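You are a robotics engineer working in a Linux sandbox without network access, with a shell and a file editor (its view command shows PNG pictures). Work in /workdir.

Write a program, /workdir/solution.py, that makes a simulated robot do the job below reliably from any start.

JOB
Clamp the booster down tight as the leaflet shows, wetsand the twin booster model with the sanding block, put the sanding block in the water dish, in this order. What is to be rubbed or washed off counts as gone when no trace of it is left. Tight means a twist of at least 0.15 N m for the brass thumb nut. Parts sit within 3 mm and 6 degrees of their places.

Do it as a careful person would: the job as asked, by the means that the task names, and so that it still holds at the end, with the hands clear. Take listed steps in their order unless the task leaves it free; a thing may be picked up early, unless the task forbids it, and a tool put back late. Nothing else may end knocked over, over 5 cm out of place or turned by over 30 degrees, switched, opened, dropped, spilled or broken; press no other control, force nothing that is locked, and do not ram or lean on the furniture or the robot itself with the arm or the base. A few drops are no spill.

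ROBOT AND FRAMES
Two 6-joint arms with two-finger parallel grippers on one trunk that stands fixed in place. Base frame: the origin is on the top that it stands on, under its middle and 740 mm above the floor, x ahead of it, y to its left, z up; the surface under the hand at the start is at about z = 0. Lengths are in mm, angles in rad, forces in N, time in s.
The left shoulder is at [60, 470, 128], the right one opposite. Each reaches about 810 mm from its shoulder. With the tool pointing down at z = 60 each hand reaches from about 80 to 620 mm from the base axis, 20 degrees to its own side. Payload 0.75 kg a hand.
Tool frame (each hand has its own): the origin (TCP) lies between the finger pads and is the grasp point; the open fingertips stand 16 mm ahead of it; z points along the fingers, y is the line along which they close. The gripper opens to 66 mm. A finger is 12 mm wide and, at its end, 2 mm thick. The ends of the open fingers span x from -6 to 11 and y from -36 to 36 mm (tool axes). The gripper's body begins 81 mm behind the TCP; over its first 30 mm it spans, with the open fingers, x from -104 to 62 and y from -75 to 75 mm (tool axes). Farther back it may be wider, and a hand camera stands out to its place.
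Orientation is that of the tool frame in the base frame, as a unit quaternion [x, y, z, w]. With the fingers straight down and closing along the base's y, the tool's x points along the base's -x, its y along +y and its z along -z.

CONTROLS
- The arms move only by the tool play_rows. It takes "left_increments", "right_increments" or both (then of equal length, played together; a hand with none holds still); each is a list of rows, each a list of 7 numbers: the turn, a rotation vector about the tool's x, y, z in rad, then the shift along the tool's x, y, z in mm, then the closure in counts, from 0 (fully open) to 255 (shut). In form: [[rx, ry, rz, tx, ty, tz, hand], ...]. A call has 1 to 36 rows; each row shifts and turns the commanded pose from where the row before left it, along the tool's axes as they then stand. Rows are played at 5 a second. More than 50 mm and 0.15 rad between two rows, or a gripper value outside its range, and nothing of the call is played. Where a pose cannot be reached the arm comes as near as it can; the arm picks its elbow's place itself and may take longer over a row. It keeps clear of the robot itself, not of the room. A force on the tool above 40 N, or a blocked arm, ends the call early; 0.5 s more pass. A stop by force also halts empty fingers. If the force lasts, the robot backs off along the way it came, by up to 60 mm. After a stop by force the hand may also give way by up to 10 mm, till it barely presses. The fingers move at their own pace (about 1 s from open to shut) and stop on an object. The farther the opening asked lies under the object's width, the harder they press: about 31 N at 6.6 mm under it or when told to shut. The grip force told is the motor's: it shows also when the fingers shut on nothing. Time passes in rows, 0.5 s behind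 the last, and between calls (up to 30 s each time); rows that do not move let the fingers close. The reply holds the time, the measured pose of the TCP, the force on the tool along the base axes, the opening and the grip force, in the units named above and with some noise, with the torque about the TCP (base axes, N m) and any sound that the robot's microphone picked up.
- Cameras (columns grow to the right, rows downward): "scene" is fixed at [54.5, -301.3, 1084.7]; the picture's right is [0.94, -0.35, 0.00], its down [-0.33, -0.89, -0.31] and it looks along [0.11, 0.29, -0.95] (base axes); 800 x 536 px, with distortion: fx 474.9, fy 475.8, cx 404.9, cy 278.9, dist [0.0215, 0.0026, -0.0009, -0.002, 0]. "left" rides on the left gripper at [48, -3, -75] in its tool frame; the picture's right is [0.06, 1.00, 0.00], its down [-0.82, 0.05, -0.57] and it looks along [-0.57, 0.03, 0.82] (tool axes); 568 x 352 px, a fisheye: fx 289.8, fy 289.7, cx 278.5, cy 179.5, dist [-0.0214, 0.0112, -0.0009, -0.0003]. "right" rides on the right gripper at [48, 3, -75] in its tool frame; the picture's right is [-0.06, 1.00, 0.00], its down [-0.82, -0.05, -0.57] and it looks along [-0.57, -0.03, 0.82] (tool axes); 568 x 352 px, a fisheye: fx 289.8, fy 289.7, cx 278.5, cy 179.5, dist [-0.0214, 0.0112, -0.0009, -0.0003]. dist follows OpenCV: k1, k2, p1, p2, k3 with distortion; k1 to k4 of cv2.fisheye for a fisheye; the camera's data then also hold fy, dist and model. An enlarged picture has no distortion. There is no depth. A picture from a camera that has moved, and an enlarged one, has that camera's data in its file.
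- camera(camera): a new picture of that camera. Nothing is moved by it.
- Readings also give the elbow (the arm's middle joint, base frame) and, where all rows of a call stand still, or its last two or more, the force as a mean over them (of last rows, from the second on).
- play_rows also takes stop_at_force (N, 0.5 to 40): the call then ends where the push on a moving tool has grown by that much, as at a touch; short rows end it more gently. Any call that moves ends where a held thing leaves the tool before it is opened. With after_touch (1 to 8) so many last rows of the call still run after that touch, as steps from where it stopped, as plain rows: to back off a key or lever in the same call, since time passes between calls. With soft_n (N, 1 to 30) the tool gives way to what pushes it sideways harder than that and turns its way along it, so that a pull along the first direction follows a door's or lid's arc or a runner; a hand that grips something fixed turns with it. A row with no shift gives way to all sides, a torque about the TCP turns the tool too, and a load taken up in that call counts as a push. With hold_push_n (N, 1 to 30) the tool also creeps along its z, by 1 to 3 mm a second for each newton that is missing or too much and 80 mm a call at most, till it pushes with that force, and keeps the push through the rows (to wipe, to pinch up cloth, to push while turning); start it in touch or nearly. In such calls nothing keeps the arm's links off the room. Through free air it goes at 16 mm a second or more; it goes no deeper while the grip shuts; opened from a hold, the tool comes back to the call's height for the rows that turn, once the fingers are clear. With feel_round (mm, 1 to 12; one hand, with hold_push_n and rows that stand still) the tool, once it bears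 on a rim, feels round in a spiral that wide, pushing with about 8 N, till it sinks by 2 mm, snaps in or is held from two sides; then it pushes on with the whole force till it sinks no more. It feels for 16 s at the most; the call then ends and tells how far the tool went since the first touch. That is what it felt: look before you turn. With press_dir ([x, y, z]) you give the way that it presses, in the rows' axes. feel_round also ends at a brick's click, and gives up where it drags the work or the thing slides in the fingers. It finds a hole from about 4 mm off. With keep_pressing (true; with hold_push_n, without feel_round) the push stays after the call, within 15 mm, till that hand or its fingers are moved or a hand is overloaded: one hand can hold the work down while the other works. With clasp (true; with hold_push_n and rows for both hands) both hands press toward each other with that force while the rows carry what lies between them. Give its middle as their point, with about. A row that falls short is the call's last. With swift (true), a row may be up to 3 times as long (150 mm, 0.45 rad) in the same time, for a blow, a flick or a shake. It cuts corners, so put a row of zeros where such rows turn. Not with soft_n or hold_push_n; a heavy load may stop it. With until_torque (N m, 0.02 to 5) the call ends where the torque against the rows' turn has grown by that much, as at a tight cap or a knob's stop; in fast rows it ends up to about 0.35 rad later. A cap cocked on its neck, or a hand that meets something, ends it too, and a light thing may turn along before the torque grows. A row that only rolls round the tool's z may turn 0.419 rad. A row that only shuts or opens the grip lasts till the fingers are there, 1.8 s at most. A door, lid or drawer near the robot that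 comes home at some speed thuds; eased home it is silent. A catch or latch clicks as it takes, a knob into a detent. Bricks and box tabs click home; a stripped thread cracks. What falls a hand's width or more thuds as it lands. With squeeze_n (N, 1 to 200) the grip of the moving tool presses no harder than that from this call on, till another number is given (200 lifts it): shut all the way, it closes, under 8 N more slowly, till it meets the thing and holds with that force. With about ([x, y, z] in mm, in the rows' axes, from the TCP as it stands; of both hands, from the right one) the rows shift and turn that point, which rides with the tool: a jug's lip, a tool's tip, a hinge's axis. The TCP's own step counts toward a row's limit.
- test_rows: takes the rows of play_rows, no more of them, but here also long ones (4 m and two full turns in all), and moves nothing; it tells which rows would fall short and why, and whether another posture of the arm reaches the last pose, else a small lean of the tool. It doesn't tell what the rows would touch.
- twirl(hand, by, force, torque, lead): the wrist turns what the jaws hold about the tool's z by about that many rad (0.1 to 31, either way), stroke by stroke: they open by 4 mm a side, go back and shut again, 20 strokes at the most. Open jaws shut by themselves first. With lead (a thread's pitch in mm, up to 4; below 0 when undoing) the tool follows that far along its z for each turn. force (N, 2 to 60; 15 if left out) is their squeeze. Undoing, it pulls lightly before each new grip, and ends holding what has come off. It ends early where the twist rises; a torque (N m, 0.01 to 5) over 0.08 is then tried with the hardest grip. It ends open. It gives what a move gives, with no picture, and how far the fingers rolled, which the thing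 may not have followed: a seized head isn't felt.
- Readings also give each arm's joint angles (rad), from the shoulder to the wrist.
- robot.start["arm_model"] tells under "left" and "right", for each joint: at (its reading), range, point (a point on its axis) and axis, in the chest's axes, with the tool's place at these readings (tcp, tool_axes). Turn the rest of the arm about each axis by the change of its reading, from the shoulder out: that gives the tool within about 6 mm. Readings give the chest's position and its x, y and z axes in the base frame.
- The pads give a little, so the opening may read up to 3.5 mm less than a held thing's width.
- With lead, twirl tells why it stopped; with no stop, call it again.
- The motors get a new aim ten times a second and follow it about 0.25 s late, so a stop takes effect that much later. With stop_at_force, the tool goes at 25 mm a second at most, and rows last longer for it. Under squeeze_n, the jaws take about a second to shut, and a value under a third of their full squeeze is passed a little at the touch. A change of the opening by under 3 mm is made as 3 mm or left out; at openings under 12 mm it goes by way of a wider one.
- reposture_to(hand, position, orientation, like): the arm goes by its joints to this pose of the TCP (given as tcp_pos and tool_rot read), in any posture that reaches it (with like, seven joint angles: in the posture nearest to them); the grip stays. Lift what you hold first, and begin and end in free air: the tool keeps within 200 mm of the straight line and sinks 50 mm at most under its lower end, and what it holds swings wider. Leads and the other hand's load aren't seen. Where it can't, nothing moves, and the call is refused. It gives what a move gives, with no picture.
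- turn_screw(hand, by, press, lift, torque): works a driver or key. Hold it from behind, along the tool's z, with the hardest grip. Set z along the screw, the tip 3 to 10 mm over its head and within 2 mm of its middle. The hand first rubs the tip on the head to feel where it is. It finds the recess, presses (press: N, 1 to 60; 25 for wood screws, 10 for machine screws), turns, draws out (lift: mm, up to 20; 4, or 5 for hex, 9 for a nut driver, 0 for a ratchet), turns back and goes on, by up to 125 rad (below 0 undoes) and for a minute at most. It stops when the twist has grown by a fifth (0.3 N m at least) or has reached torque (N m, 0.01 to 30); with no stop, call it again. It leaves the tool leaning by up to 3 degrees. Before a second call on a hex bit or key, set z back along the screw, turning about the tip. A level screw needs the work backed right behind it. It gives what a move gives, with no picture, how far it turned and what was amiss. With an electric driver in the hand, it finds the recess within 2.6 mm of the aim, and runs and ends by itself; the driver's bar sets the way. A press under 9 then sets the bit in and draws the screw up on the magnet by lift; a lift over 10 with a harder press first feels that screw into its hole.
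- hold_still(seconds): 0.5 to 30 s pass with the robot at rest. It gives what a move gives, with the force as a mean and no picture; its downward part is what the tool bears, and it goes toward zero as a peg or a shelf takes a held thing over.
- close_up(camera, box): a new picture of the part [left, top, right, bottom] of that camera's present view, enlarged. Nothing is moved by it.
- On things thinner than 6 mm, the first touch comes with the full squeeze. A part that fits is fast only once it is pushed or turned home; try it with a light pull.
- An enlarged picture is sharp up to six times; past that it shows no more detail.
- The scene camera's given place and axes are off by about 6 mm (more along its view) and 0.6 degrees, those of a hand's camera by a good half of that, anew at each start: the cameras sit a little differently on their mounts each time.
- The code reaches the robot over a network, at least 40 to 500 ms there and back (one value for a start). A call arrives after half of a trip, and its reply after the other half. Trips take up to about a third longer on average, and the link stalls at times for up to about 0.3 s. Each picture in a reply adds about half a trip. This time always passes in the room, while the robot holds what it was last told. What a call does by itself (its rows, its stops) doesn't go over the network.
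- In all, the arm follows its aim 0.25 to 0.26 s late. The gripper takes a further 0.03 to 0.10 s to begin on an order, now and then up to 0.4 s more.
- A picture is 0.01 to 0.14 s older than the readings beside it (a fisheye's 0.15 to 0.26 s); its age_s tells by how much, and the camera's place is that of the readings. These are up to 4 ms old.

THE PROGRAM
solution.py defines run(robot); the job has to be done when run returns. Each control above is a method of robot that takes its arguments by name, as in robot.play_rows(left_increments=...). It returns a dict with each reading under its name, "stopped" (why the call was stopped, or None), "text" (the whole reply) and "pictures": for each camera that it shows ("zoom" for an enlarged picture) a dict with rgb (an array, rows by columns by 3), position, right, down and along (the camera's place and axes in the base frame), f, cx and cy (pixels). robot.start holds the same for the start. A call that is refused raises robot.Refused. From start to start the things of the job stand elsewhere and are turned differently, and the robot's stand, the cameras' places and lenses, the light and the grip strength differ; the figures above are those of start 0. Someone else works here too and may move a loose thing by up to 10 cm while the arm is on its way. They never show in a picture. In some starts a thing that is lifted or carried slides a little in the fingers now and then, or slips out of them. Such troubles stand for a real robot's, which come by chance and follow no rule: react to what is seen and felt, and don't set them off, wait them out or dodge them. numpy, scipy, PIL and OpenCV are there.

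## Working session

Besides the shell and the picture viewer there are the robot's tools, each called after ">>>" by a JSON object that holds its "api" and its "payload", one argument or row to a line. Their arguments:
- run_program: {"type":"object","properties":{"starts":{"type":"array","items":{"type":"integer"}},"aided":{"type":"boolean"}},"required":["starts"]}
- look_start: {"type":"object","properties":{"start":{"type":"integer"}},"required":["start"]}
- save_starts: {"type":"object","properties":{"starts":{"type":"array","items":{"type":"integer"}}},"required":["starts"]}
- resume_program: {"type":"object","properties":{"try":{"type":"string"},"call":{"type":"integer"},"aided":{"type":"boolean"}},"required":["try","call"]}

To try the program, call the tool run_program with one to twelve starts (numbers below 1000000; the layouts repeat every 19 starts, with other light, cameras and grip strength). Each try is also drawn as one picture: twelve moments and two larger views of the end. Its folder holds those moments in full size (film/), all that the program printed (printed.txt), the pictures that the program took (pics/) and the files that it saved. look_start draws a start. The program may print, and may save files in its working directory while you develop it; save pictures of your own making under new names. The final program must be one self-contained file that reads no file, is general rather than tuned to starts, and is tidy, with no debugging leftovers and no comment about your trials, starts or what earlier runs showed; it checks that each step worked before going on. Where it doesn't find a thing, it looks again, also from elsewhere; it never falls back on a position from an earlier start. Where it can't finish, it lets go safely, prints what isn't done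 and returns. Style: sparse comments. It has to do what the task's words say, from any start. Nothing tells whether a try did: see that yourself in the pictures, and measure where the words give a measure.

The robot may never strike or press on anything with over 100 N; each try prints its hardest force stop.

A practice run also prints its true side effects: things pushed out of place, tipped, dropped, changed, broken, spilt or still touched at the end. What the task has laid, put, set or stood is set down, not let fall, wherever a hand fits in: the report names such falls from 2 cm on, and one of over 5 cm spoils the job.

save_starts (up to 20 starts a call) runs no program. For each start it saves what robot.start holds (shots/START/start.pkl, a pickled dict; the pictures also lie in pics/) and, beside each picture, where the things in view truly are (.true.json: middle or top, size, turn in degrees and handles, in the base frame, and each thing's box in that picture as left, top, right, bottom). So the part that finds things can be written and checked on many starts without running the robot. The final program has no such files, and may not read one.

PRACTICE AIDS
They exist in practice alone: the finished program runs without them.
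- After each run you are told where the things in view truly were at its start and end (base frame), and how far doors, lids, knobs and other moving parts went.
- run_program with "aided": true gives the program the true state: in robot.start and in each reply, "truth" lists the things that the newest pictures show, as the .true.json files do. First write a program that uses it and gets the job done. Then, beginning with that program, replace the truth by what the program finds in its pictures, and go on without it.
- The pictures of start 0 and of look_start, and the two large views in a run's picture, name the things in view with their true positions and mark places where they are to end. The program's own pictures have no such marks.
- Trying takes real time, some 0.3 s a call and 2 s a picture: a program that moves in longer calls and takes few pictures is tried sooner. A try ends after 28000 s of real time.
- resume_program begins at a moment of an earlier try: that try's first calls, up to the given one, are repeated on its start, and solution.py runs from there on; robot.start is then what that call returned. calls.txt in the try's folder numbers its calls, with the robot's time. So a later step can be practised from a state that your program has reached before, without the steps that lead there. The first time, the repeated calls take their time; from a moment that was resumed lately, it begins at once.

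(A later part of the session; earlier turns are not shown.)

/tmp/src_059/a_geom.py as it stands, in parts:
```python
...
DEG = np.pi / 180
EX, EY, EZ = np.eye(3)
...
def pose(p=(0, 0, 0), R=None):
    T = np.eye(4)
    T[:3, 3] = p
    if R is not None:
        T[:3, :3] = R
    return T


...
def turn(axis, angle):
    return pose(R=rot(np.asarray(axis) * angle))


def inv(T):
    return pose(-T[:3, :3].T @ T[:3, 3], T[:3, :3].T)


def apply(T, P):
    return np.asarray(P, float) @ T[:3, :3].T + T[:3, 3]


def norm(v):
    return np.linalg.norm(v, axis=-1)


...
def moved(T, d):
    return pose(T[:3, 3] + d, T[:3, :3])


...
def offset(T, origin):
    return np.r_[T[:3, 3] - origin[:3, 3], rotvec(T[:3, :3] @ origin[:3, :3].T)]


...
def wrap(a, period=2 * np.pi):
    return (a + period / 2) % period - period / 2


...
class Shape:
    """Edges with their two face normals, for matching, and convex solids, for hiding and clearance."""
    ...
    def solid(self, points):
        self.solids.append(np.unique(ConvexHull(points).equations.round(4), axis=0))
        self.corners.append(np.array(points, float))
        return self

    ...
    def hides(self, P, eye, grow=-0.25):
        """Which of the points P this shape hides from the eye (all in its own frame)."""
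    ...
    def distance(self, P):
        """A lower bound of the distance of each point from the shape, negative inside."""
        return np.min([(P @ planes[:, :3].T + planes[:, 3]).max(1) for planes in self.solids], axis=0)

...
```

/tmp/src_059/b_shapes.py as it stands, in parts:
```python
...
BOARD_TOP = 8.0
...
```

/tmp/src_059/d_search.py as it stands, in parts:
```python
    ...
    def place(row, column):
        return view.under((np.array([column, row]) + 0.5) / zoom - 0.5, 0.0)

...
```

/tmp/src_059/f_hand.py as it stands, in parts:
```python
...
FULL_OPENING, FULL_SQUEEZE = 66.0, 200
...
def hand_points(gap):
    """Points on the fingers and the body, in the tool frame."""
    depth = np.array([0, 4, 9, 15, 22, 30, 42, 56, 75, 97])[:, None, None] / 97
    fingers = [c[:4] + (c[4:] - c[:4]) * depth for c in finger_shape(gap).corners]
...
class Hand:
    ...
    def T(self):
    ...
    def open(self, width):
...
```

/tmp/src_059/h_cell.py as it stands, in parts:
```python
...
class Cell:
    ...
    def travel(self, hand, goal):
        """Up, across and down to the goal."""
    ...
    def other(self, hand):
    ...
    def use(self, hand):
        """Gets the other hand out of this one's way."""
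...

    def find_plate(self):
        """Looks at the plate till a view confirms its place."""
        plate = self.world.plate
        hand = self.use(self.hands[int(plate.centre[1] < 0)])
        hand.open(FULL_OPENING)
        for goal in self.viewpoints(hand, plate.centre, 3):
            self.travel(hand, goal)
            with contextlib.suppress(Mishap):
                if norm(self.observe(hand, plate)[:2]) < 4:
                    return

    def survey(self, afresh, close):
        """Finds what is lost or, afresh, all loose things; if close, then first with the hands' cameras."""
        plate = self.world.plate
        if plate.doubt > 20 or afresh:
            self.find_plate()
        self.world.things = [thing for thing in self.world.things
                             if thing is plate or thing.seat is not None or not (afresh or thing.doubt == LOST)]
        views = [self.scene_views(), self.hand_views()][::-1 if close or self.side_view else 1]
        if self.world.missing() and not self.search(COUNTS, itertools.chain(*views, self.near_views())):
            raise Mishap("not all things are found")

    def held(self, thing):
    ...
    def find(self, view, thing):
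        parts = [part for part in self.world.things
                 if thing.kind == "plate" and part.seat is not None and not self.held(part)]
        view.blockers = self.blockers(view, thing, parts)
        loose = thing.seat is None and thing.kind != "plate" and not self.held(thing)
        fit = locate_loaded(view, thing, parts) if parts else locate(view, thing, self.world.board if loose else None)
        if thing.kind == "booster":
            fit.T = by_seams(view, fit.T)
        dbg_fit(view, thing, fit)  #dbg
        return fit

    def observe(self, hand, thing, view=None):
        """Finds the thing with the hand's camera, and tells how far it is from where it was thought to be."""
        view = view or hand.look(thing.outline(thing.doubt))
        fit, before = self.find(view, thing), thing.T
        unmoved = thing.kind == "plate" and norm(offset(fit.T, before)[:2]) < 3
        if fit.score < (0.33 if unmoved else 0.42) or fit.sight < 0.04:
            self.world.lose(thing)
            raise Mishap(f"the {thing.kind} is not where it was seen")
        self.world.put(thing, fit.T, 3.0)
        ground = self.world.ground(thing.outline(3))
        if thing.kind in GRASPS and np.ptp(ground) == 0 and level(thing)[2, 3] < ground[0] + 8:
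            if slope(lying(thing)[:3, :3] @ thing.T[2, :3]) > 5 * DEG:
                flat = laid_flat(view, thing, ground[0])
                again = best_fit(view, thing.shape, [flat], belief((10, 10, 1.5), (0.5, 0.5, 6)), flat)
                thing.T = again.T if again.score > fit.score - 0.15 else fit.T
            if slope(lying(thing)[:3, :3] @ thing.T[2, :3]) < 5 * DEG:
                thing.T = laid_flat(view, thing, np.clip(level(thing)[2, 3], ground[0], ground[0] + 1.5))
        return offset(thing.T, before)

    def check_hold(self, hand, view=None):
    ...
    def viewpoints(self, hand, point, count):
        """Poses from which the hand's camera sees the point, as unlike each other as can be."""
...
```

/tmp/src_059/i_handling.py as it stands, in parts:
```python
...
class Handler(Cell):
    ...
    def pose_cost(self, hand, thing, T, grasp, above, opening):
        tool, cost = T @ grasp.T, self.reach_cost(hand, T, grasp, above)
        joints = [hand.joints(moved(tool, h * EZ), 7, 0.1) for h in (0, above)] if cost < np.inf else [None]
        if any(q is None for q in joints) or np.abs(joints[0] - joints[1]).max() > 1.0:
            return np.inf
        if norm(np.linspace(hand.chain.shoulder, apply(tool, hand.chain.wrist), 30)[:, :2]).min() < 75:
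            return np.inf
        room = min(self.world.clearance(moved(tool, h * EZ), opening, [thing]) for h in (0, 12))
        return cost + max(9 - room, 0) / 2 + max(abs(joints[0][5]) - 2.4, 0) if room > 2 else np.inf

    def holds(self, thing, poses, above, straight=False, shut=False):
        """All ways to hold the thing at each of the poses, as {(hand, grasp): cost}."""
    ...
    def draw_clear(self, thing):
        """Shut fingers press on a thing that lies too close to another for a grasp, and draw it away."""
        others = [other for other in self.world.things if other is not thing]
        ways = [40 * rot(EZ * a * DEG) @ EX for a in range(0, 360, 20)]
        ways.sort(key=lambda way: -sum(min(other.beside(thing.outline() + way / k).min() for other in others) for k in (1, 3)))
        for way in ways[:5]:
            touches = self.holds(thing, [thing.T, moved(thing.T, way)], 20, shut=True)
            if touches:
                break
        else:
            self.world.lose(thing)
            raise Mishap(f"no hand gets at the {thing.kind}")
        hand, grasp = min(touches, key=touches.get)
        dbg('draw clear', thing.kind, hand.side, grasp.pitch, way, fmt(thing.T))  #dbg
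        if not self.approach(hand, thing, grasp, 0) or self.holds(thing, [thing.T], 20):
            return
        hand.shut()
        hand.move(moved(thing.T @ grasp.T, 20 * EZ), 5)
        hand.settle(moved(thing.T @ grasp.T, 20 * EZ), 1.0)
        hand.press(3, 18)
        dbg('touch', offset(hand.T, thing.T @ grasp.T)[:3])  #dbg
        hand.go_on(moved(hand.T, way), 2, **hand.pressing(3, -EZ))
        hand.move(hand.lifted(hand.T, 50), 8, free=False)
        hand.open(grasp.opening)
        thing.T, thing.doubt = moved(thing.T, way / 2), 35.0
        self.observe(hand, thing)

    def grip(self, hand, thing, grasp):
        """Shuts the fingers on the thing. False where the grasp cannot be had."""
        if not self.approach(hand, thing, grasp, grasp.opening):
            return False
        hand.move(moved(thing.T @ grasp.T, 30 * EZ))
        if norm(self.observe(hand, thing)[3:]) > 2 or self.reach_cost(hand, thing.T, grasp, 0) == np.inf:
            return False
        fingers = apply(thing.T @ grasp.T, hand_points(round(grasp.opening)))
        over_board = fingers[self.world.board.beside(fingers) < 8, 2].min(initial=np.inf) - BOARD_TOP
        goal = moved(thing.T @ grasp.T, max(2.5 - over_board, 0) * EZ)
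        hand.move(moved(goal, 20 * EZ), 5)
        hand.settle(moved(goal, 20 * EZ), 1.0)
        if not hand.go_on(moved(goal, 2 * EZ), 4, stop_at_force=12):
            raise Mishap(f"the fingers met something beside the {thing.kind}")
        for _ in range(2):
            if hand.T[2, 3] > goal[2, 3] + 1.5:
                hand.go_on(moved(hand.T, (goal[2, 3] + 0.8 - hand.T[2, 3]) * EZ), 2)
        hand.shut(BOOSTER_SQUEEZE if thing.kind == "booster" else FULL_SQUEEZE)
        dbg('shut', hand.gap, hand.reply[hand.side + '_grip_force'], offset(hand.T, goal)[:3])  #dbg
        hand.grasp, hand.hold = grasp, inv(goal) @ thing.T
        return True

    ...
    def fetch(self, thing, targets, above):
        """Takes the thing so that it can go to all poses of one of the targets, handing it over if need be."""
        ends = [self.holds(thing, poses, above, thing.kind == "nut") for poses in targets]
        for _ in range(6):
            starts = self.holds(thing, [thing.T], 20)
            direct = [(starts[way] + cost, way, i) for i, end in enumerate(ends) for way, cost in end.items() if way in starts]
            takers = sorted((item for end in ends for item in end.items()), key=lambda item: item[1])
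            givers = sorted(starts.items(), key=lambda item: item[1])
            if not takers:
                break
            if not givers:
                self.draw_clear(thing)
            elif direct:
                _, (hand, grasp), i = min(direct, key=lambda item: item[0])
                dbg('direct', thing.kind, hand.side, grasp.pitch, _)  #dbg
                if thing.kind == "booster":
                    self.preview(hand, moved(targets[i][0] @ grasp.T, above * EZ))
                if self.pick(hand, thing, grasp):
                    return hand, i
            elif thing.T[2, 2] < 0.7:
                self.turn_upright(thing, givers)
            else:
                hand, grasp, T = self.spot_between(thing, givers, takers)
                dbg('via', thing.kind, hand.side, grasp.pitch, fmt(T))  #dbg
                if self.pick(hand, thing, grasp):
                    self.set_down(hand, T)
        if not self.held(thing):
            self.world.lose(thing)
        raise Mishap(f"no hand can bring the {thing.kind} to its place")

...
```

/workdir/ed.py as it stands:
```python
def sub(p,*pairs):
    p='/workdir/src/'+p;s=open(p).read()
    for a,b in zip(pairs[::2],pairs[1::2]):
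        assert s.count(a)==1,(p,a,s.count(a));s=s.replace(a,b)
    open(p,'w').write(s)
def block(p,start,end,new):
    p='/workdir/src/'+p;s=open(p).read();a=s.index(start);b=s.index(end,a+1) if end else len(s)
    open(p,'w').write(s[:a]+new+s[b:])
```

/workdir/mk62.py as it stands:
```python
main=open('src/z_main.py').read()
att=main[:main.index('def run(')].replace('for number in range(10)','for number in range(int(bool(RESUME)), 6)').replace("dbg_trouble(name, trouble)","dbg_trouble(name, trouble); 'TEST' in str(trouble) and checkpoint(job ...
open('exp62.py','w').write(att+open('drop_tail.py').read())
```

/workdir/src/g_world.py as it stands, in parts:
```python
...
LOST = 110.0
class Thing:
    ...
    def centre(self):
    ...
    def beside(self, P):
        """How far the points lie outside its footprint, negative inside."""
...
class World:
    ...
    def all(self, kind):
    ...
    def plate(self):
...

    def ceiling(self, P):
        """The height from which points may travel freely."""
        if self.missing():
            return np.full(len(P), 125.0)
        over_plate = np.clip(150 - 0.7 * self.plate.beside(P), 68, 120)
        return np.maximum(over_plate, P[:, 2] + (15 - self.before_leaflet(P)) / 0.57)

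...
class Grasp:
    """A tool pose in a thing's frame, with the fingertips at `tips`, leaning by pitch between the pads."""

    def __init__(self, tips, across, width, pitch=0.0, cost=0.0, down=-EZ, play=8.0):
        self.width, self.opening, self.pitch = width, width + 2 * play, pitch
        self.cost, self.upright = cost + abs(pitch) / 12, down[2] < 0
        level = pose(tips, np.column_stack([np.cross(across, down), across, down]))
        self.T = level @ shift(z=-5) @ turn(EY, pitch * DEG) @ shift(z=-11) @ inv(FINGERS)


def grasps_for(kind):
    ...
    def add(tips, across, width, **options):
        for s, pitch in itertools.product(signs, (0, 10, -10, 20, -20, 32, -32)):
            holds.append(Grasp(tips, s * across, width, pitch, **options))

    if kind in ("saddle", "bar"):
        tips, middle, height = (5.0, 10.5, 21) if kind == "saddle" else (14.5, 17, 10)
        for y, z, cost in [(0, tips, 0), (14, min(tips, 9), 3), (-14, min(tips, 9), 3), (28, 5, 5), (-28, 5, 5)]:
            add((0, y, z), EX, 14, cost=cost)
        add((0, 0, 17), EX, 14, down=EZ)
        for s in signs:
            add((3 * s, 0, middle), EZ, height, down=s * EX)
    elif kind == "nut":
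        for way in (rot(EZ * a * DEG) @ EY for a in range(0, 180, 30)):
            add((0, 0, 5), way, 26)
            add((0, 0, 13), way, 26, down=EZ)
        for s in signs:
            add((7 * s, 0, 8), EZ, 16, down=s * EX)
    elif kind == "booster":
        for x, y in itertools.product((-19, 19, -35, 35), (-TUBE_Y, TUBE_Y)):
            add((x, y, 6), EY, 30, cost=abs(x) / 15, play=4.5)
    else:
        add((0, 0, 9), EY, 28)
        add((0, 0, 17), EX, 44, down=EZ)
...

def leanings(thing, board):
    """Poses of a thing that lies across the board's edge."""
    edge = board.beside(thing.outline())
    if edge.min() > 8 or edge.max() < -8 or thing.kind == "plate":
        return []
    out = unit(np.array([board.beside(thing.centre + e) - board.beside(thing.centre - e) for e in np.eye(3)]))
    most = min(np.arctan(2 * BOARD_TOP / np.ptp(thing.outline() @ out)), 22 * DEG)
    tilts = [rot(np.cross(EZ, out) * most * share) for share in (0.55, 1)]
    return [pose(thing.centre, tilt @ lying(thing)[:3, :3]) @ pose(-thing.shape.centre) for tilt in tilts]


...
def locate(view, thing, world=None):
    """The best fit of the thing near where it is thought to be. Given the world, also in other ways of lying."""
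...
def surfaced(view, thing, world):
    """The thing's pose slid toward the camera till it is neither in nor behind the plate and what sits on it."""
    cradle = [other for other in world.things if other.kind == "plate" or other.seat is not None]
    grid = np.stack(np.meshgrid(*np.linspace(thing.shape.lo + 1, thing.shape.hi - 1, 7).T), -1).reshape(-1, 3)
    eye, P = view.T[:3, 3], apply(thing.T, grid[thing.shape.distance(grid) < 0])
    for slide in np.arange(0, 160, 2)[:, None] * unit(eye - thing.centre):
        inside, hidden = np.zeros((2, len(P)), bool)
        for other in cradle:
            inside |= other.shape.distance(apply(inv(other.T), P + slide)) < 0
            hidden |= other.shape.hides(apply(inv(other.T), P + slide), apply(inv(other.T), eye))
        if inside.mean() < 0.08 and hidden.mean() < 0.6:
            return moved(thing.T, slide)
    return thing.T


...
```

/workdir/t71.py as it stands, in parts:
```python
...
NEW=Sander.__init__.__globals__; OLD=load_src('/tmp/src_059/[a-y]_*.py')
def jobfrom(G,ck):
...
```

```bash
cd /workdir && for s in 403 405 408; do echo == $s; grep DROP runs/059_start$s/log.txt | grep -v MISHAP | tail -1 | cut -c1-260; python t70.py 059_start$s 22; done
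```

```text
== 403
[105] DROP saddle {((265.0, 17.0, 35.0), 10.0, 0, (27.0, 22.0, 27.0))}
[105] MISHAP fitting a saddle Mishap('TEST DROP') 
[122] candidate saddle [265.5 16.8 21.3] ypr[10. -1.2 -0.5] 0.89 0.83 1.0 0.65
[122] survey 0 ('saddle', [59.0, 145.0, 11.0], 1.0) ('saddle', [213.0, 274.0, 18.0], 1.0) ('saddle', [267.0, 18.0, 25.0], 1.0)
[122] MISHAP fitting a saddle Mishap('no hand gets at the saddle') 
[134] candidate saddle [265.5 16.8 21.4] ypr[10. -1.2 -0.5] 0.89 0.83 1.0 0.65
[134] survey 0 ('saddle', [59.0, 145.0, 11.0], 1.0) ('saddle', [213.0, 274.0, 18.0], 1.0) ('saddle', [267.0, 18.0, 25.0], 1.0)
[134] MISHAP fitting a saddle Mishap('no hand gets at the saddle') 
[144] fit plate 0.69/0.82 [249.8 -13.7 7.4] ypr[23.1 -0.2 0.3] moved [ 0.5 -0.1 -0.4]
[160] candidate booster [371.9 253.3 10.7] ypr[-89.6 1.3 -2.1] 0.72 0.36 0.94 0.5
[160] candidate booster [370.7 288.5 12.6] ypr[-90.3 0.3 -2.6] 0.58 0.05 0.94 0.5
[160] candidate saddle [215.7 275.3 5.9] ypr[89.7 0.1 0.2] 0.88 0.8 1.0 0.65
[160] candidate saddle [ 60.1 147.4 -3.9] ypr[139.7 0.2 -0.1] 0.83 0.77 1.0 0.53
[160] candidate saddle [266. 15.5 18.8] ypr[ 9.5 -0.2 0.2] 0.71 0.42 0.91 0.69
[160] candidate nut [423.3 -61.8 8.7] ypr[0.5 0.2 0.6] 0.65 0.6 0.84 0.4
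[160] candidate nut [ 410.2 -298. 8.5] ypr[ 0.6 -0.1 0.8] 0.55 0.51 0.86 0.34
[160] candidate bar [196.2 385.2 6.7] ypr[81.3 -1.5 0.2] 0.95 0.86 0.67 0.48
[160] candidate bar [245.1 328.2 6. ] ypr[66.8 0.3 0.5] 0.95 0.88 0.67 0.44
[160] candidate bar [ 60. 146.2 15.6] ypr[-40.4 -0.3 179.7] 0.51 0.26 0.87 0.32
[160] candidate bar [170.5 388. 8.3] ypr[81.2 1.5 -1.6] 0.53 0.01 0.67 0.56
[160] survey 3 ('saddle', [215.0, 276.0, 18.0], 1.0) ('saddle', [61.0, 150.0, 11.0], 1.0)
[177] candidate dish [ 206.1 -312.1 10.1] ypr[-0.1 -0.4 0.9] 0.67 0.63 1.0 0.5
[177] candidate saddle [267.7 30.4 12.6] ypr[10.3 -2.3 1.4] 0.59 0.33 0.97 0.62
== 405
[476] DROP saddle {((281.0, -224.0, 33.0), 10.0, 1, (-3.0, 4.0, 25.0)), ((338.0, -197.0, 31.0), 0.0, 91, (58.0, 21.0, 23.0))}
[476] MISHAP fitting a saddle Mishap('TEST DROP') 
[499] candidate saddle [ 351.5 -196.9 20.1] ypr[-138.9 -89.4 156. ] 0.88 0.86 1.0 0.6
[499] survey 0 ('saddle', [284.0, -227.0, 33.0], 1.0) ('saddle', [190.0, -242.0, 32.0], 1.0) ('saddle', [341.0, -200.0, 21.0], -0.01)
[499] MISHAP fitting a saddle Mishap('no hand gets at the saddle') 
[513] candidate saddle [ 351.5 -196.9 20.1] ypr[-136.8 -89.4 153.8] 0.88 0.86 1.0 0.6
[513] survey 0 ('saddle', [284.0, -227.0, 33.0], 1.0) ('saddle', [190.0, -242.0, 32.0], 1.0) ('saddle', [341.0, -200.0, 21.0], -0.01)
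[513] MISHAP fitting a saddle Mishap('no hand gets at the saddle') 
[523] fit plate 0.72/0.77 [ 283.1 -228.8 6.1] ypr[ 9.1 -0.4 -0.3] moved [-1.4 -1.3 -2.2]
[542] candidate booster [424.5 101.5 13.1] ypr[-89.6 0.8 -1.6] 0.77 0.54 0.93 0.5
[542] candidate booster [422.9 140.5 15. ] ypr[-90.7 -0.4 -2.1] 0.58 0.16 0.93 0.5
[542] candidate block [ 72.6 -283.1 2.5] ypr[52.9 -1.4 -0.5] 0.45 0.44 1.0 0.46
[542] candidate block [165.3 237. 4.9] ypr[ 0.7 -0.5 -17.5] 0.45 0.36 1.0 0.25
[542] candidate nut [ 466.3 -201.6 12.1] ypr[-0.9 -0. 0.2] 0.57 0.52 0.85 0.36
[542] candidate nut [ 86.5 -289.6 6.6] ypr[ 29.8 -36.1 6.9] 0.45 0.06 0.95 0.52
[542] candidate nut [322.2 182.2 17. ] ypr[-153.8 -86.5 -169. ] 0.5 0.26 0.9 0.25
[542] candidate bar [295. 203.8 4.7] ypr[36.9 -2.1 -0.5] 0.91 0.85 0.66 0.43
[542] candidate bar [186.2 242.5 3.4] ypr[91.2 2. -6.5] 0.81 0.72 0.73 0.77
[542] candidate bar [215.8 196.1 -13.4] ypr[ -0.2 -15.6 -5.4] 0.46 0.42 0.62 0.61
[542] candidate bar [297.3 397.2 5.2] ypr[ 4.3 -12.3 -1. ] 0.45 0.11 0.71 0.22
[542] survey 1 ('saddle', [283.0, -229.0, 31.0], 1.0) ('saddle', [189.0, -244.0, 30.0], 1.0)
[560] candidate dish [ 275.4 -465.8 10.9] ypr[-0.2 -0.5 -0.5] 0.63 0.6 1.0 0.5
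[560] candidate saddle [ 352.5 -198.1 26.8] ypr[-157. -88. 174.8] 0.82 0.79 1.0 0.63
== 408
[383] DROP saddle {((253.0, -16.0, 35.0), -59.0, 61, (92.0, -29.0, 27.0))}
[383] MISHAP fitting a saddle Mishap('TEST DROP') 
[404] candidate saddle [255.8 -3.1 10.8] ypr[ -7.7 -87.9 129.7] 0.74 0.69 1.0 0.62
[404] survey 0 ('saddle', [320.0, -86.0, 34.0], 1.0) ('saddle', [402.0, -133.0, 37.0], 1.0) ('saddle', [258.0, -11.0, 22.0], -0.02)
[404] MISHAP fitting a saddle Mishap('no hand gets at the saddle') 
[416] candidate saddle [260. -4.3 2.7] ypr[167.6 -78.2 -45.3] 0.75 0.69 1.0 0.61
[416] survey 1 ('saddle', [320.0, -86.0, 34.0], 1.0) ('saddle', [402.0, -133.0, 37.0], 1.0)
[432] candidate saddle [260. -4.3 2.7] ypr[167.9 -78.2 -45.6] 0.75 0.68 1.0 0.61
[432] survey 2 ('saddle', [320.0, -86.0, 34.0], 1.0) ('saddle', [402.0, -133.0, 37.0], 1.0)
[447] candidate saddle [255.5 -20.2 15. ] ypr[112.6 -11.9 6.1] 0.48 0.45 1.0 0.51
[447] survey 2 ('saddle', [320.0, -86.0, 34.0], 1.0) ('saddle', [402.0, -133.0, 37.0], 1.0)
[465] candidate saddle [254.4 9.7 17.7] ypr[124. -62.6 -4.1] 0.48 0.37 1.0 0.58
[465] survey 2 ('saddle', [320.0, -86.0, 34.0], 1.0) ('saddle', [402.0, -133.0, 37.0], 1.0)
[478] survey 2 ('saddle', [320.0, -86.0, 34.0], 1.0) ('saddle', [402.0, -133.0, 37.0], 1.0)
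[490] survey 2 ('saddle', [320.0, -86.0, 34.0], 1.0) ('saddle', [402.0, -133.0, 37.0], 1.0)
[501] survey 2 ('saddle', [320.0, -86.0, 34.0], 1.0) ('saddle', [402.0, -133.0, 37.0], 1.0)
[512] survey 2 ('saddle', [320.0, -86.0, 34.0], 1.0) ('saddle', [402.0, -133.0, 37.0], 1.0)
[527] survey 2 ('saddle', [320.0, -86.0, 34.0], 1.0) ('saddle', [402.0, -133.0, 37.0], 1.0)
[542] survey 2 ('saddle', [320.0, -86.0, 34.0], 1.0) ('saddle', [402.0, -133.0, 37.0], 1.0)
[549] candidate saddle [249.5 -3.7 31.2] ypr[133.7 -76.8 -12. ] 0.62 0.5 0.98 0.66
[549] survey 3 ('saddle', [320.0, -86.0, 34.0], 1.0) ('saddle', [402.0, -133.0, 37.0], 1.0)
[556] survey 3 ('saddle', [320.0, -86.0, 34.0], 1.0) ('saddle', [402.0, -133.0, 37.0], 1.0)
[563] survey 3 ('saddle', [320.0, -86.0, 34.0], 1.0) ('saddle', [402.0, -133.0, 37.0], 1.0)
```

```bash
cd /workdir && grep -n "find_plate" src/*.py && python - <<'E'
from ed import sub, block
sub('h_cell.py','locate(view, thing, self.world.board if loose else None)','locate(view, thing, self.world if loose else None)')
block('h_cell.py','    def find_plate(self):','    def survey(','''    def confirm(self, thing):
        """Looks at the thing till a view confirms its place."""
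        hand = self.use(self.hands[int(thing.centre[1] < 0)])
        hand.open(FULL_OPENING)
        for goal in self.viewpoints(hand, thing.centre, 3):
            self.travel(hand, goal)
            with contextlib.suppress(Mishap):
                if norm(self.observe(hand, thing)[:2]) < 4:
                    return

''')
sub('h_cell.py','self.find_plate()','self.confirm(plate)')
sub('i_handling.py','''            if not givers:
                self.draw_clear(thing)
''','''            if not givers and thing.doubt > 3:
                self.confirm(thing)
            elif not givers:
                self.draw_clear(thing)
''','''            if not takers:
                break
''','''            if not takers or thing.doubt == LOST:
                break
''','''        for _ in range(6):
            starts = self.holds''','''        for _ in range(8):
            starts = self.holds''')
sub('g_world.py','''    cradle = [other for other in world.things if other.kind == "plate" or other.seat is not None]
''','''    cradle = [(Shape().solid(part.shape.points), inv(part.T)) for part in world.things if part.seat is not None]
    cradle += [(plate.shape, inv(plate.T)) for plate in world.all("plate")]
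''','''        for other in cradle:
            inside |= other.shape.distance(apply(inv(other.T), P + slide)) < 0
            hidden |= other.shape.hides(apply(inv(other.T), P + slide), apply(inv(other.T), eye))
''','''        for shape, inward in cradle:
            inside |= shape.distance(apply(inward, P + slide)) < 0
            hidden |= shape.hides(apply(inward, P + slide), apply(inward, eye))
''')
sub('g_world.py','''    def ceiling(self, P):''','''    def under_board_top(self, T, gap):
        """How far a hand at T has to rise for its fingertips to clear the board."""
        fingers = apply(T, hand_points(round(gap)))
        return (BOARD_TOP + 2.5 - fingers[self.board.beside(fingers) < 8, 2]).max(initial=0)

    def ceiling(self, P):''',
'''    """A tool pose in a thing's frame, with the fingertips at `tips`, leaning by pitch between the pads."""

    def __init__(self, tips, across, width, pitch=0.0, cost=0.0, down=-EZ, play=8.0):
        self.width, self.opening, self.pitch = width, width + 2 * play, pitch
''','''    """A tool pose in a thing's frame, with the fingertips at `tips`, leaning by pitch between the pads."""

    def __init__(self, tips, across, width, pitch=0.0, cost=0.0, down=-EZ, play=8.0, shallow=False):
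        self.width, self.opening, self.pitch, self.shallow = width, width + 2 * play, pitch, shallow
''','add((0, 0, 17), EX, 14, down=EZ)','add((0, 0, 17), EX, 14, down=EZ, shallow=kind == "bar")',
'add((0, 0, 13), way, 26, down=EZ)','add((0, 0, 13), way, 26, down=EZ, shallow=True)')
sub('i_handling.py','''        room = min(self.world.clearance''','''        if grasp.shallow and opening and self.world.under_board_top(tool, opening) > 3:
            return np.inf
        room = min(self.world.clearance''','''        fingers = apply(thing.T @ grasp.T, hand_points(round(grasp.opening)))
        over_board = fingers[self.world.board.beside(fingers) < 8, 2].min(initial=np.inf) - BOARD_TOP
        goal = moved(thing.T @ grasp.T, max(2.5 - over_board, 0) * EZ)
''','''        goal = moved(thing.T @ grasp.T, self.world.under_board_top(thing.T @ grasp.T, grasp.opening) * EZ)
''')
E
grep -n "\.doubt" src/k_sanding.py; time python t71.py 059_start402 059_start407 2>&1 | tail -40
```

```text
src/h_cell.py:123:    def find_plate(self):
src/h_cell.py:138:            self.find_plate()
98:        view = hand.look(np.vstack([dish.outline(dish.doubt), apply(hand.T @ hand.hold, hand.load.shape.points)]))
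059_start402 106 saddle ((329.0, -62.0, 30.0), 96.0, 90)
    123 scene none                                       | [-1. -3.  6.] tilt 89 s 0.76              
    139 scene none                                       | [-1. -3.  6.] tilt 89 s 0.76              
    154 left [-4.  9.  7.] tilt 89 s 0.62               | [-4.  9.  6.] tilt 89 s 0.62              
059_start402 261 saddle ((266.0, -29.0, 15.0), -119.0, 90)
    282 scene [ 1. -1. -1.] tilt 90 s 0.84               | [ 1. -1. -1.] tilt 90 s 0.84              
059_start402 451 saddle ((352.0, -74.0, 35.0), -173.0, 0)
    472 scene [  6.  -1. -10.] tilt 1 s 0.88             | [ 2. -2. -1.] tilt 1 s 0.89               
059_start402 601 bar ((263.0, -36.0, 19.0), 125.0, 180)
    622 scene [ 1. -1. -0.] tilt 179 s 0.75              | [ 1. -1. -0.] tilt 179 s 0.75             
059_start402 768 bar ((354.0, -51.0, 46.0), 8.0, 47)
    789 scene none                                       | none                                      
    805 scene none                                       | none                                      
    820 left [ 13.  -8. -16.] tilt 12 s 0.52            | [ 2. 11. -2.] tilt 13 s 0.51              
    838 right none                                       | none                                      
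059_start402 979 nut ((251.0, -136.0, 72.0), 115.0, 3)
    1000 scene none                                       | [ 0. -2.  0.] tilt 3 s 0.83               
    1016 scene none                                       | [ 0. -2.  0.] tilt 2 s 0.83               
    1031 left none                                       | none                                      
    1049 right none                                       | [-3. -3.  0.] tilt 3 s 0.79               
059_start407 108 saddle ((336.0, -10.0, 28.0), 111.0, 103)
    127 scene [-6. -1.  2.] tilt 103 s 0.82              | [-6. -2.  3.] tilt 103 s 0.82             
059_start407 236 saddle ((184.0, -40.0, 23.0), -160.0, 18)
    259 scene [-6. -0.  1.] tilt 18 s 0.79               | [-6. -0.  1.] tilt 18 s 0.79              
059_start407 347 saddle ((362.0, -28.0, 35.0), 22.0, 0)
    370 scene [-2.  1. -9.] tilt 2 s 0.89                | [-4. -1. -2.] tilt 1 s 0.89               
059_start407 528 bar ((180.0, 3.0, 11.0), 128.0, 90)
    551 scene [-5.  1.  2.] tilt 106 s 0.76              | [-5.  1.  2.] tilt 106 s 0.76             
059_start407 660 bar ((423.0, 12.0, 15.0), -9.0, 90)
    683 scene [-5. -1.  1.] tilt 91 s 0.83               | [-5. -1.  1.] tilt 91 s 0.83              
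    748 scene [21. 25.  1.] tilt 90 s 0.86               | [21. 25.  1.] tilt 90 s 0.86              
059_start407 957 nut ((305.0, -173.0, 16.0), 7.0, 0)
    980 scene [-6. -1. -1.] tilt 3 s 0.87                | [-6. -1. -1.] tilt 3 s 0.87               
059_start407 1044 nut ((406.0, -78.0, 89.0), 89.0, 0)
    1063 scene [ 23.  12. -65.] tilt 19 s 0.66            | [-3.  0. -6.] tilt 2 s 0.78               
    1077 scene [ 23.  12. -65.] tilt 20 s 0.66            | [-3.  0. -6.] tilt 2 s 0.79               
    1095 scene [ 23.  12. -65.] tilt 19 s 0.66            | [-3.  0. -6.] tilt 2 s 0.78               
    1110 left none                                       | none                                      
real	4m5.763s
user	4m34.654s
sys	0m2.219s
```

```bash
cd /workdir && python - <<'E'
from ed import sub, block
sub('i_handling.py','''        others = [other for other in self.world.things if other is not thing]
''','''        others = [other for other in self.world.things if other is not thing]
        if self.world.board.beside(thing.centre) > 0:
            others.append(self.world.board)
''')
E
cat build.py; python mk62.py && python build.py exp62.py runs/059_start403/ck_105.pkl
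```

```text
import sys,glob,base64,re
args=sys.argv[1:]
final='final' in args
main=next((a for a in args if a.endswith('.py')),'src/z_main.py')
ck=next((a for a in args if a.endswith('.pkl')),None)
parts=[open(f).read() for f in sorted(glob.glob('src/[a-y]_*.py'))]+[open(main).read()]
if final:
    src=''.join(p for p in parts if not p.startswith('#dbgfile'))
    src=''.join(l.replace('#final ','') for l in src.splitlines(True) if '#dbg' not in l)
else:
    src=''.join(parts)
    if ck: src=src.replace('RESUME = None','RESUME = %r'%base64.b64encode(open(ck,'rb').read()).decode())
compile(src,'solution.py','exec');open('solution.py','w').write(src);print(len(src.splitlines()),'lines')
2382 lines
```

>>> {"api": "resume_program", "payload": {
  "try": "059_start403",
  "call": 105
}}

```text
start 403: the program ran to its end; ended at 322 s after 61 calls; force stops 0; side effects: none; picture: runs/060_start403/film.png
truly, at the start (base frame, mm): cradle plate middle [250.0, -13.0, 52.0], turned -157.0 degrees; twin booster model middle [375.0, 250.0, 24.0], turned -90.0 degrees; blue saddle middle [61.0, 147.0, 11.0], turned 140.0 degrees; blue saddle middle [252.0, 161.0, 19.0], turned 83.0 degrees; blue saddle middle [215.0, 274.0, 19.0], turned -90.0 degrees; orange clamp bar middle [244.0, 327.0, 19.0], turned -113.0 degrees; orange clamp bar middle [195.0, 383.0, 19.0], turned 82.0 degrees; brass thumb nut middle [429.0, -70.0, 16.0], turned 28.0 degrees; brass thumb nut middle [418.0, -313.0, 16.0], turned 33.0 degrees; sanding block middle [137.0, -207.0, 17.0], turned -73.0 degrees; wet dish top [211.0, -312.0, 13.0], turned -15.0 degrees; water dish middle [211.0, -312.0, 24.0], turned -15.0 degrees; sanding board middle [310.0, 0.0, 4.0],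 turned -90.0 degrees; cradle leaflet middle [589.0, -9.0, 133.0], turned -90.0 degrees; folded blue t-shirt middle [337.0, 590.0, 31.0], turned -89.0 degrees; folded blue t-shirt middle [347.0, 594.0, 10.0], turned -91.0 degrees
truly, at the end (base frame, mm): cradle plate middle [250.0, -13.0, 52.0], turned -157.0 degrees; twin booster model middle [375.0, 250.0, 24.0], turned -90.0 degrees; blue saddle middle [61.0, 147.0, 11.0], turned 140.0 degrees; blue saddle middle [250.0, -14.0, 35.0], turned 24.0 degrees; blue saddle middle [215.0, 274.0, 19.0], turned -90.0 degrees; orange clamp bar middle [244.0, 327.0, 19.0], turned -113.0 degrees; orange clamp bar middle [195.0, 383.0, 19.0], turned 82.0 degrees; brass thumb nut middle [429.0, -70.0, 16.0], turned 28.0 degrees; brass thumb nut middle [418.0, -313.0, 16.0], turned 33.0 degrees; sanding block middle [137.0, -207.0, 17.0], turned -73.0 degrees; wet dish top [211.0, -312.0, 13.0], turned -15.0 degrees; sanding board middle [310.0, 0.0, 4.0], turned -90.0 degrees; water dish middle [211.0, -312.0, 24.0], turned -15.0 degrees; cradle leaflet middle [589.0, -9.0, 133.0], turned -90.0 degrees
```

```bash
cd /workdir && python t70.py 060_start403 14 -1 saddle; python build.py exp62.py runs/059_start405/ck_476.pkl
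```

```text
[122] survey 0 ('saddle', [59.0, 145.0, 11.0], 1.0) ('saddle', [213.0, 274.0, 18.0], 1.0) ('saddle', [265.0, 17.0, 33.0], 1.0)
[122] direct saddle right 0 11.323490945998056
[128] fit saddle 0.80/1.00 [265.3 15.5 24. ] ypr[ 9.4 -0.4 -0.5] moved [-0.1 -1.2 1.8]
[128] direct saddle left 0 5.355198935592151
[137] fit saddle 0.92/1.00 [264.5 15.9 24.8] ypr[ 9.3 -0. 0.7] moved [-0.8 0.4 0.8]
[139] fit saddle 0.91/1.00 [264.3 15.8 24.7] ypr[9.3 0.1 0.6] moved [-0.2 -0.1 -0.1]
[146] l {'stop_at_force': 12} at [263.7 10.9 47.2] f [-0.1, -0.6, 2.9] gap 29.9 
[148] l {'squeeze_n': 200} at [264.1 11.8 45.1] f [-0.2, -1.0, 5.2] gap 13.4 
[148] shut 13.4 32.6 [-0.8 -0.6 -0.5]
[151] fit saddle 0.82/0.80 hold [ 0.6 -0.5 -0.6 0.8 -0.1 -0.7]
[155] fit saddle 0.83/0.80 hold [ 0.5 -0.4 -0.5 0.6 -0.2 -0.7]
[155] fit plate 0.81/0.21 [249.1 -14.9 9.5] ypr[23. -0.1 0.1] moved [-0.2 -1.2 1.7]
[157] fit saddle 0.86/0.80 hold [ 0.6 -0.4 -0.6 0.7 -0.1 -0.7]
[157] fit plate 0.79/0.21 [249.1 -14.7 9.4] ypr[23. -0.1 0.1] moved [ 0. 0.1 -0. ]
2382 lines
```

>>> {"api": "resume_program", "payload": {
  "try": "059_start405",
  "call": 476
}}

```text
start 405: the program ran to its end; ended at 956 s after 130 calls; force stops 0; side effects: none; picture: runs/061_start405/film.png
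truly, at the start (base frame, mm): cradle plate middle [281.0, -225.0, 51.0], turned -171.0 degrees; twin booster model middle [425.0, 100.0, 24.0], turned -90.0 degrees; blue saddle middle [316.0, 83.0, 19.0], turned 131.0 degrees; blue saddle middle [117.0, -54.0, 11.0], turned 175.0 degrees; blue saddle middle [142.0, 180.0, 11.0], turned 151.0 degrees; orange clamp bar middle [288.0, 207.0, 19.0], turned -143.0 degrees; orange clamp bar middle [180.0, 245.0, 15.0], turned -89.0 degrees; brass thumb nut middle [469.0, -208.0, 16.0], turned 69.0 degrees; brass thumb nut middle [487.0, -438.0, 16.0], turned -52.0 degrees; sanding block middle [70.0, -287.0, 12.0], turned 52.0 degrees; wet dish top [275.0, -460.0, 13.0], turned -90.0 degrees; sanding board middle [360.0, -150.0, 4.0], turned -90.0 degrees; water dish middle [275.0, -460.0, 24.0], turned -90.0 degrees; cradle leaflet middle [637.0, -169.0, 133.0], turned -88.0 degrees; folded blue t-shirt middle [387.0, 440.0, 31.0], turned -89.0 degrees; folded blue t-shirt middle [397.0, 444.0, 10.0], turned -91.0 degrees
truly, at the end (base frame, mm): cradle plate middle [281.0, -225.0, 51.0], turned -171.0 degrees; twin booster model middle [425.0, 100.0, 24.0], turned -90.0 degrees; blue saddle middle [188.0, -239.0, 32.0], turned -171.0 degrees; blue saddle middle [281.0, -224.0, 33.0], turned 10.0 degrees; blue saddle middle [374.0, -210.0, 34.0], turned 10.0 degrees; orange clamp bar middle [288.0, 207.0, 19.0], turned -143.0 degrees; orange clamp bar middle [180.0, 245.0, 15.0], turned -89.0 degrees; brass thumb nut middle [469.0, -208.0, 16.0], turned 69.0 degrees; brass thumb nut middle [487.0, -438.0, 16.0], turned -52.0 degrees; sanding block middle [70.0, -287.0, 12.0], turned 52.0 degrees; sanding board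 middle [360.0, -150.0, 4.0], turned -90.0 degrees; folded blue t-shirt middle [387.0, 440.0, 31.0], turned -89.0 degrees; folded blue t-shirt middle [397.0, 444.0, 10.0], turned -91.0 degrees; cradle leaflet middle [637.0, -169.0, 133.0], turned -88.0 degrees; water dish middle [275.0, -460.0, 24.0], turned -90.0 degrees
```

```bash
cd /workdir && python t70.py 061_start405 10 -1 saddle; python build.py exp62.py runs/059_start408/ck_383.pkl
```

```text
[499] survey 0 ('saddle', [284.0, -227.0, 33.0], 1.0) ('saddle', [190.0, -242.0, 32.0], 1.0) ('saddle', [339.0, -201.0, 29.0], -0.01)
[499] meeting saddle right 10 10 [ 0. -33.1 20.3] 10.1 [260 120 185] 20 [[1.0, 0.6, 1.0, 0.7, 1.0, 0.7], [1.1, -0.3, 2.2, 0.2, 0.5, -2.1], [0.9, 0.4, 1.1, 0.7, 1.2, 0.6],
[505] fit saddle 0.80/0.98 [ 350.1 -197.1 29.5] ypr[ 134. -89.2 -116.7] moved [0.6 0.9 0.2]
[507] fit saddle 0.80/1.00 [ 349.9 -197.1 30. ] ypr[ 153.8 -88. -136.4] moved [-0.2 0.1 0.5]
[510] r {'stop_at_force': 12} at [ 337.6 -194.7 43.3] f [0.0, 0.3, 1.9] gap 37.1 
[511] r {'squeeze_n': 200} at [ 337.3 -195.3 42.2] f [-1.6, -1.6, 2.4] gap 20.8 
[511] shut 20.8 32.1 [-0.6 -0.1 0.3]
[514] fit saddle 0.76/0.85 hold [-0.7 0.3 0.6 -0.7 -1.1 0.4]
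[519] fit saddle 0.76/0.86 hold [-0.7 0.3 0.4 -0.7 -0.7 0.4]
[525] fit saddle 0.87/0.67 [259.9 111.5 172.8] ypr[-86.5 -45.2 -1.7] moved [-1.2 -1.4 0.9]
2382 lines
```

>>> {"api": "resume_program", "payload": {
  "try": "059_start408",
  "call": 383
}}

```text
start 408: the program ran to its end; ended at 2629 s after 829 calls; force stops 0; side effects: none; picture: runs/062_start408/film.png
truly, at the start (base frame, mm): cradle plate middle [317.0, -89.0, 52.0], turned 151.0 degrees; twin booster model middle [425.0, 200.0, 24.0], turned -90.0 degrees; blue saddle middle [119.0, 130.0, 11.0], turned -24.0 degrees; blue saddle middle [315.0, 175.0, 19.0], turned 101.0 degrees; blue saddle middle [289.0, 341.0, 19.0], turned 93.0 degrees; orange clamp bar middle [185.0, 218.0, 15.0], turned 160.0 degrees; orange clamp bar middle [199.0, 323.0, 15.0], turned 37.0 degrees; brass thumb nut middle [440.0, -264.0, 16.0], turned -71.0 degrees; brass thumb nut middle [373.0, -365.0, 16.0], turned -24.0 degrees; sanding block middle [137.0, -261.0, 12.0], turned 23.0 degrees; wet dish top [254.0, -364.0, 13.0], turned -76.0 degrees; sanding board middle [360.0, -50.0, 4.0], turned -90.0 degrees; cradle leaflet middle [635.0, -69.0, 133.0], turned -89.0 degrees; water dish middle [254.0, -364.0, 24.0], turned -76.0 degrees; folded blue t-shirt middle [387.0, 540.0, 31.0], turned -89.0 degrees; folded blue t-shirt middle [397.0, 545.0, 10.0], turned -91.0 degrees
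truly, at the end (base frame, mm): cradle plate middle [317.0, -89.0, 52.0], turned 151.0 degrees; twin booster model middle [425.0, 200.0, 24.0], turned -90.0 degrees; blue saddle middle [399.0, -135.0, 35.0], turned -30.0 degrees; blue saddle middle [317.0, -88.0, 35.0], turned -30.0 degrees; blue saddle middle [248.0, -15.0, 37.0], turned -50.0 degrees; orange clamp bar middle [185.0, 218.0, 15.0], turned 160.0 degrees; orange clamp bar middle [199.0, 323.0, 15.0], turned 37.0 degrees; brass thumb nut middle [440.0, -264.0, 16.0], turned -71.0 degrees; brass thumb nut middle [373.0, -365.0, 16.0], turned -24.0 degrees; sanding block middle [137.0, -261.0, 12.0], turned 23.0 degrees; sanding board middle [360.0, -50.0, 4.0], turned -90.0 degrees; folded blue t-shirt middle [387.0, 540.0, 31.0], turned -89.0 degrees; folded blue t-shirt middle [397.0, 545.0, 10.0], turned -91.0 degrees; water dish middle [254.0, -364.0, 24.0], turned -76.0 degrees; cradle leaflet middle [635.0, -69.0, 133.0], turned -89.0 degrees
fitting a saddle: no hand gets at the saddle
fitting a saddle: no hand gets at the saddle
fitting a saddle: no hand gets at the saddle
fitting a saddle: no hand gets at the saddle
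fitting a saddle: no hand gets at the saddle
FAILED fitting a saddle
```

```bash
cd /workdir && python t70.py 062_start408 40 -1 saddle
```

```text
[404] survey 0 ('saddle', [320.0, -86.0, 34.0], 1.0) ('saddle', [402.0, -133.0, 37.0], 1.0) ('saddle', [258.0, -13.0, 29.0], 0.48)
[410] fit saddle 0.72/0.98 [250.2 -5.5 30.7] ypr[120.4 -62.3 1.1] moved [-2.8 0. 6.5]
[410] draw clear saddle left 0 [-30.6 25.7 0. ] [250.2 -5.5 30.7] ypr[120.4 -62.3 1.1]
[419] fit saddle 0.70/0.88 [249.6 -3.9 29.8] ypr[120.2 -61.6 1.4] moved [-0.6 1.6 -0.9]
[420] l {'squeeze_n': 200} at [255.6 -6.2 100.8] f [1.0, -1.2, 2.5] gap 0.0 
[423] l {'hold_push_n': 3} at [254.3 -6.6 58.4] f [-0.7, 1.5, 6.8] gap 0.0 
[423] touch [ 0.2 -1.9 12.2]
[424] l {'hold_push_n': 3} at [231.5 17.3 39.1] f [3.7, -6.8, 5.0] gap 0.0 
[427] fit saddle 0.80/0.94 [248.9 -5.5 30.4] ypr[124.7 -59.5 1. ] moved [ 14.7 -14.4 0.6]
[427] draw clear saddle left 0 [-30.6 25.7 0. ] [248.9 -5.5 30.4] ypr[124.7 -59.5 1. ]
[433] fit saddle 0.72/0.79 [249. -5.3 30. ] ypr[124.8 -59.9 1. ] moved [ 0. 0.1 -0.4]
[434] l {'squeeze_n': 200} at [253.6 -8.3 102.6] f [0.2, -0.5, 2.7] gap 0.0 
[438] l {'hold_push_n': 3} at [253.1 -8. 58.7] f [0.3, 0.2, 6.7] gap 0.0 
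[438] touch [-0.1 -2.5 12.2]
[439] l {'hold_push_n': 3} at [229.4 15.8 38.6] f [3.8, -8.2, 6.1] gap 0.0 
[442] fit saddle 0.80/0.93 [246.7 -6. 30.4] ypr[128.3 -63. 0.6] moved [ 13. -13.6 0.4]
[442] draw clear saddle left 10 [-30.6 25.7 0. ] [246.7 -6. 30.4] ypr[128.3 -63. 0.6]
[448] fit saddle 0.74/0.84 [247.3 -5.7 30.1] ypr[129.1 -63. 0.1] moved [ 0.6 0.3 -0.3]
[449] l {'squeeze_n': 200} at [254.7 -6.8 101.4] f [0.0, -0.5, 1.9] gap 0.0 
[452] l {'hold_push_n': 3} at [254.6 -7.6 58.5] f [-1.0, 2.4, 6.1] gap 0.0 
[452] touch [ 0.9 -2.1 12.7]
[453] l {'hold_push_n': 3} at [230.4 16.2 39.1] f [5.2, -8.1, 5.6] gap 0.0 
[456] fit saddle 0.74/0.92 [246.1 -5.3 28.3] ypr[130.2 -38.7 0. ] moved [ 14.1 -12.5 -1.9]
[456] MISHAP fitting a saddle Mishap('no hand gets at the saddle') 
[469] fit plate 0.66/0.72 [320.5 -86.1 7.8] ypr[150.7 0.2 -0.3] moved [ 0.4 0.5 -2.2]
[485] candidate saddle [251. -7.5 16.5] ypr[129.2 -38.2 0.2] 0.78 0.75 1.0 0.59
[485] survey 1 ('saddle', [320.0, -86.0, 32.0], 1.0) ('saddle', [403.0, -133.0, 33.0], 1.0)
[501] candidate saddle [250.9 -7.5 16.6] ypr[129.3 -38.2 0.1] 0.78 0.75 1.0 0.59
[501] candidate saddle [ 398.2 -129.7 29.7] ypr[ -30.7 -53. -178.2] 0.64 0.59 1.0 0.58
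[501] survey 2 ('saddle', [320.0, -86.0, 32.0], 1.0) ('saddle', [403.0, -133.0, 33.0], 1.0)
[516] survey 2 ('saddle', [320.0, -86.0, 32.0], 1.0) ('saddle', [403.0, -133.0, 33.0], 1.0)
[534] candidate saddle [334.2 -56.6 25.9] ypr[148.9 1.9 37.9] 0.66 0.62 0.7 0.54
[534] survey 2 ('saddle', [320.0, -86.0, 32.0], 1.0) ('saddle', [403.0, -133.0, 33.0], 1.0)
[547] candidate saddle [244.7 -9.7 24.1] ypr[129.8 -37.5 0.9] 0.68 0.62 1.0 0.71
[547] survey 3 ('saddle', [320.0, -86.0, 32.0], 1.0) ('saddle', [403.0, -133.0, 33.0], 1.0)
[559] survey 3 ('saddle', [320.0, -86.0, 32.0], 1.0) ('saddle', [403.0, -133.0, 33.0], 1.0)
[570] candidate saddle [245.5 -8.8 23. ] ypr[129.9 -37.6 0.1] 0.68 0.62 0.95 0.56
[570] survey 4 ('saddle', [320.0, -86.0, 32.0], 1.0) ('saddle', [403.0, -133.0, 33.0], 1.0)
[581] survey 4 ('saddle', [320.0, -86.0, 32.0], 1.0) ('saddle', [403.0, -133.0, 33.0], 1.0)
[596] candidate saddle [247.9 -8.5 26.5] ypr[131.1 -37.6 -0.7] 0.69 0.64 0.98 0.53
```

```bash
cd /workdir && python - <<'E'
from ed import sub, block
sub('g_world.py','''def leanings(thing, board):''','''def eased(thing):
    """A saddle or bar that is tipped far about its length is taken as if it were not: the closing fingers turn it."""
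    tip, middle = wrap(np.arctan2(thing.T[2, 0], thing.T[2, 2]), np.pi / 2), thing.shape.centre
    return thing.T @ pose(middle) @ turn(EY, tip) @ pose(-middle) if abs(tip) > 24 * DEG else thing.T


def leanings(thing, board):''')
sub('h_cell.py','''        return offset(thing.T, before)
''','''        if thing.kind in ("saddle", "bar") and not self.held(thing):
            thing.T = eased(thing)
        return offset(thing.T, before)
''')
E
cat > t72.py <<'E'
from t71 import *
job=jobfrom(NEW,'runs/059_start408/ck_383.pkl')
th=next(t for t in job.world.things if job.held(t))
for h in job.hands: h.load=None
for p,ypr in (((250.2,-5.5,30.7),(120.4,-62.3,1.1)),((246.1,-5.3,28.3),(130.2,-38.7,0))):
    th.T=pose(p,Rotation.from_euler('ZYX',ypr,degrees=True).as_matrix())
    print('as is',len(job.holds(th,[th.T],20)))
    th.T=eased(th); w=job.holds(th,[th.T],20)
    print('eased',th.T[2,:3].round(2),[(h.side,g.pitch,g.width,round(c,1)) for (h,g),c in sorted(w.items(),key=lambda i:i[1])][:5], apply(inv(job.world.plate.T),th.centre))
E
timeout 300 python t72.py; uptime; nproc
```

```text
as is 0
eased [1. 0. 0.] [('left', 0, 21, np.float64(2.0)), ('left', 0, 21, np.float64(2.0)), ('right', 0, 21, np.float64(2.0)), ('right', 0, 21, np.float64(2.1)), ('left', -10, 21, np.float64(2.6))] [ 91.8 -32.4  27.6]
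as is 0
eased [0. 0. 1.] [('left', 0, 14, np.float64(3.1)), ('right', 0, 14, np.float64(3.1)), ('left', 20, 14, np.float64(4.9)), ('left', -20, 14, np.float64(4.9)), ('right', -20, 14, np.float64(5.2))] [ 97.4 -32.8  28.6]
 19:54:50 up  8:16,  0 users,  load average: 0.00, 0.01, 0.00
2
```

```bash
cd /workdir && python build.py final && python lint.py; cp solution.py /tmp/final_063.py; rm -rf /tmp/src_063; cp -r src /tmp/src_063; grep -c "dbg\|TEST" solution.py
```

```text
2255 lines
unused def run
undefined set()
long []
blank [] []
dbg []
0
```

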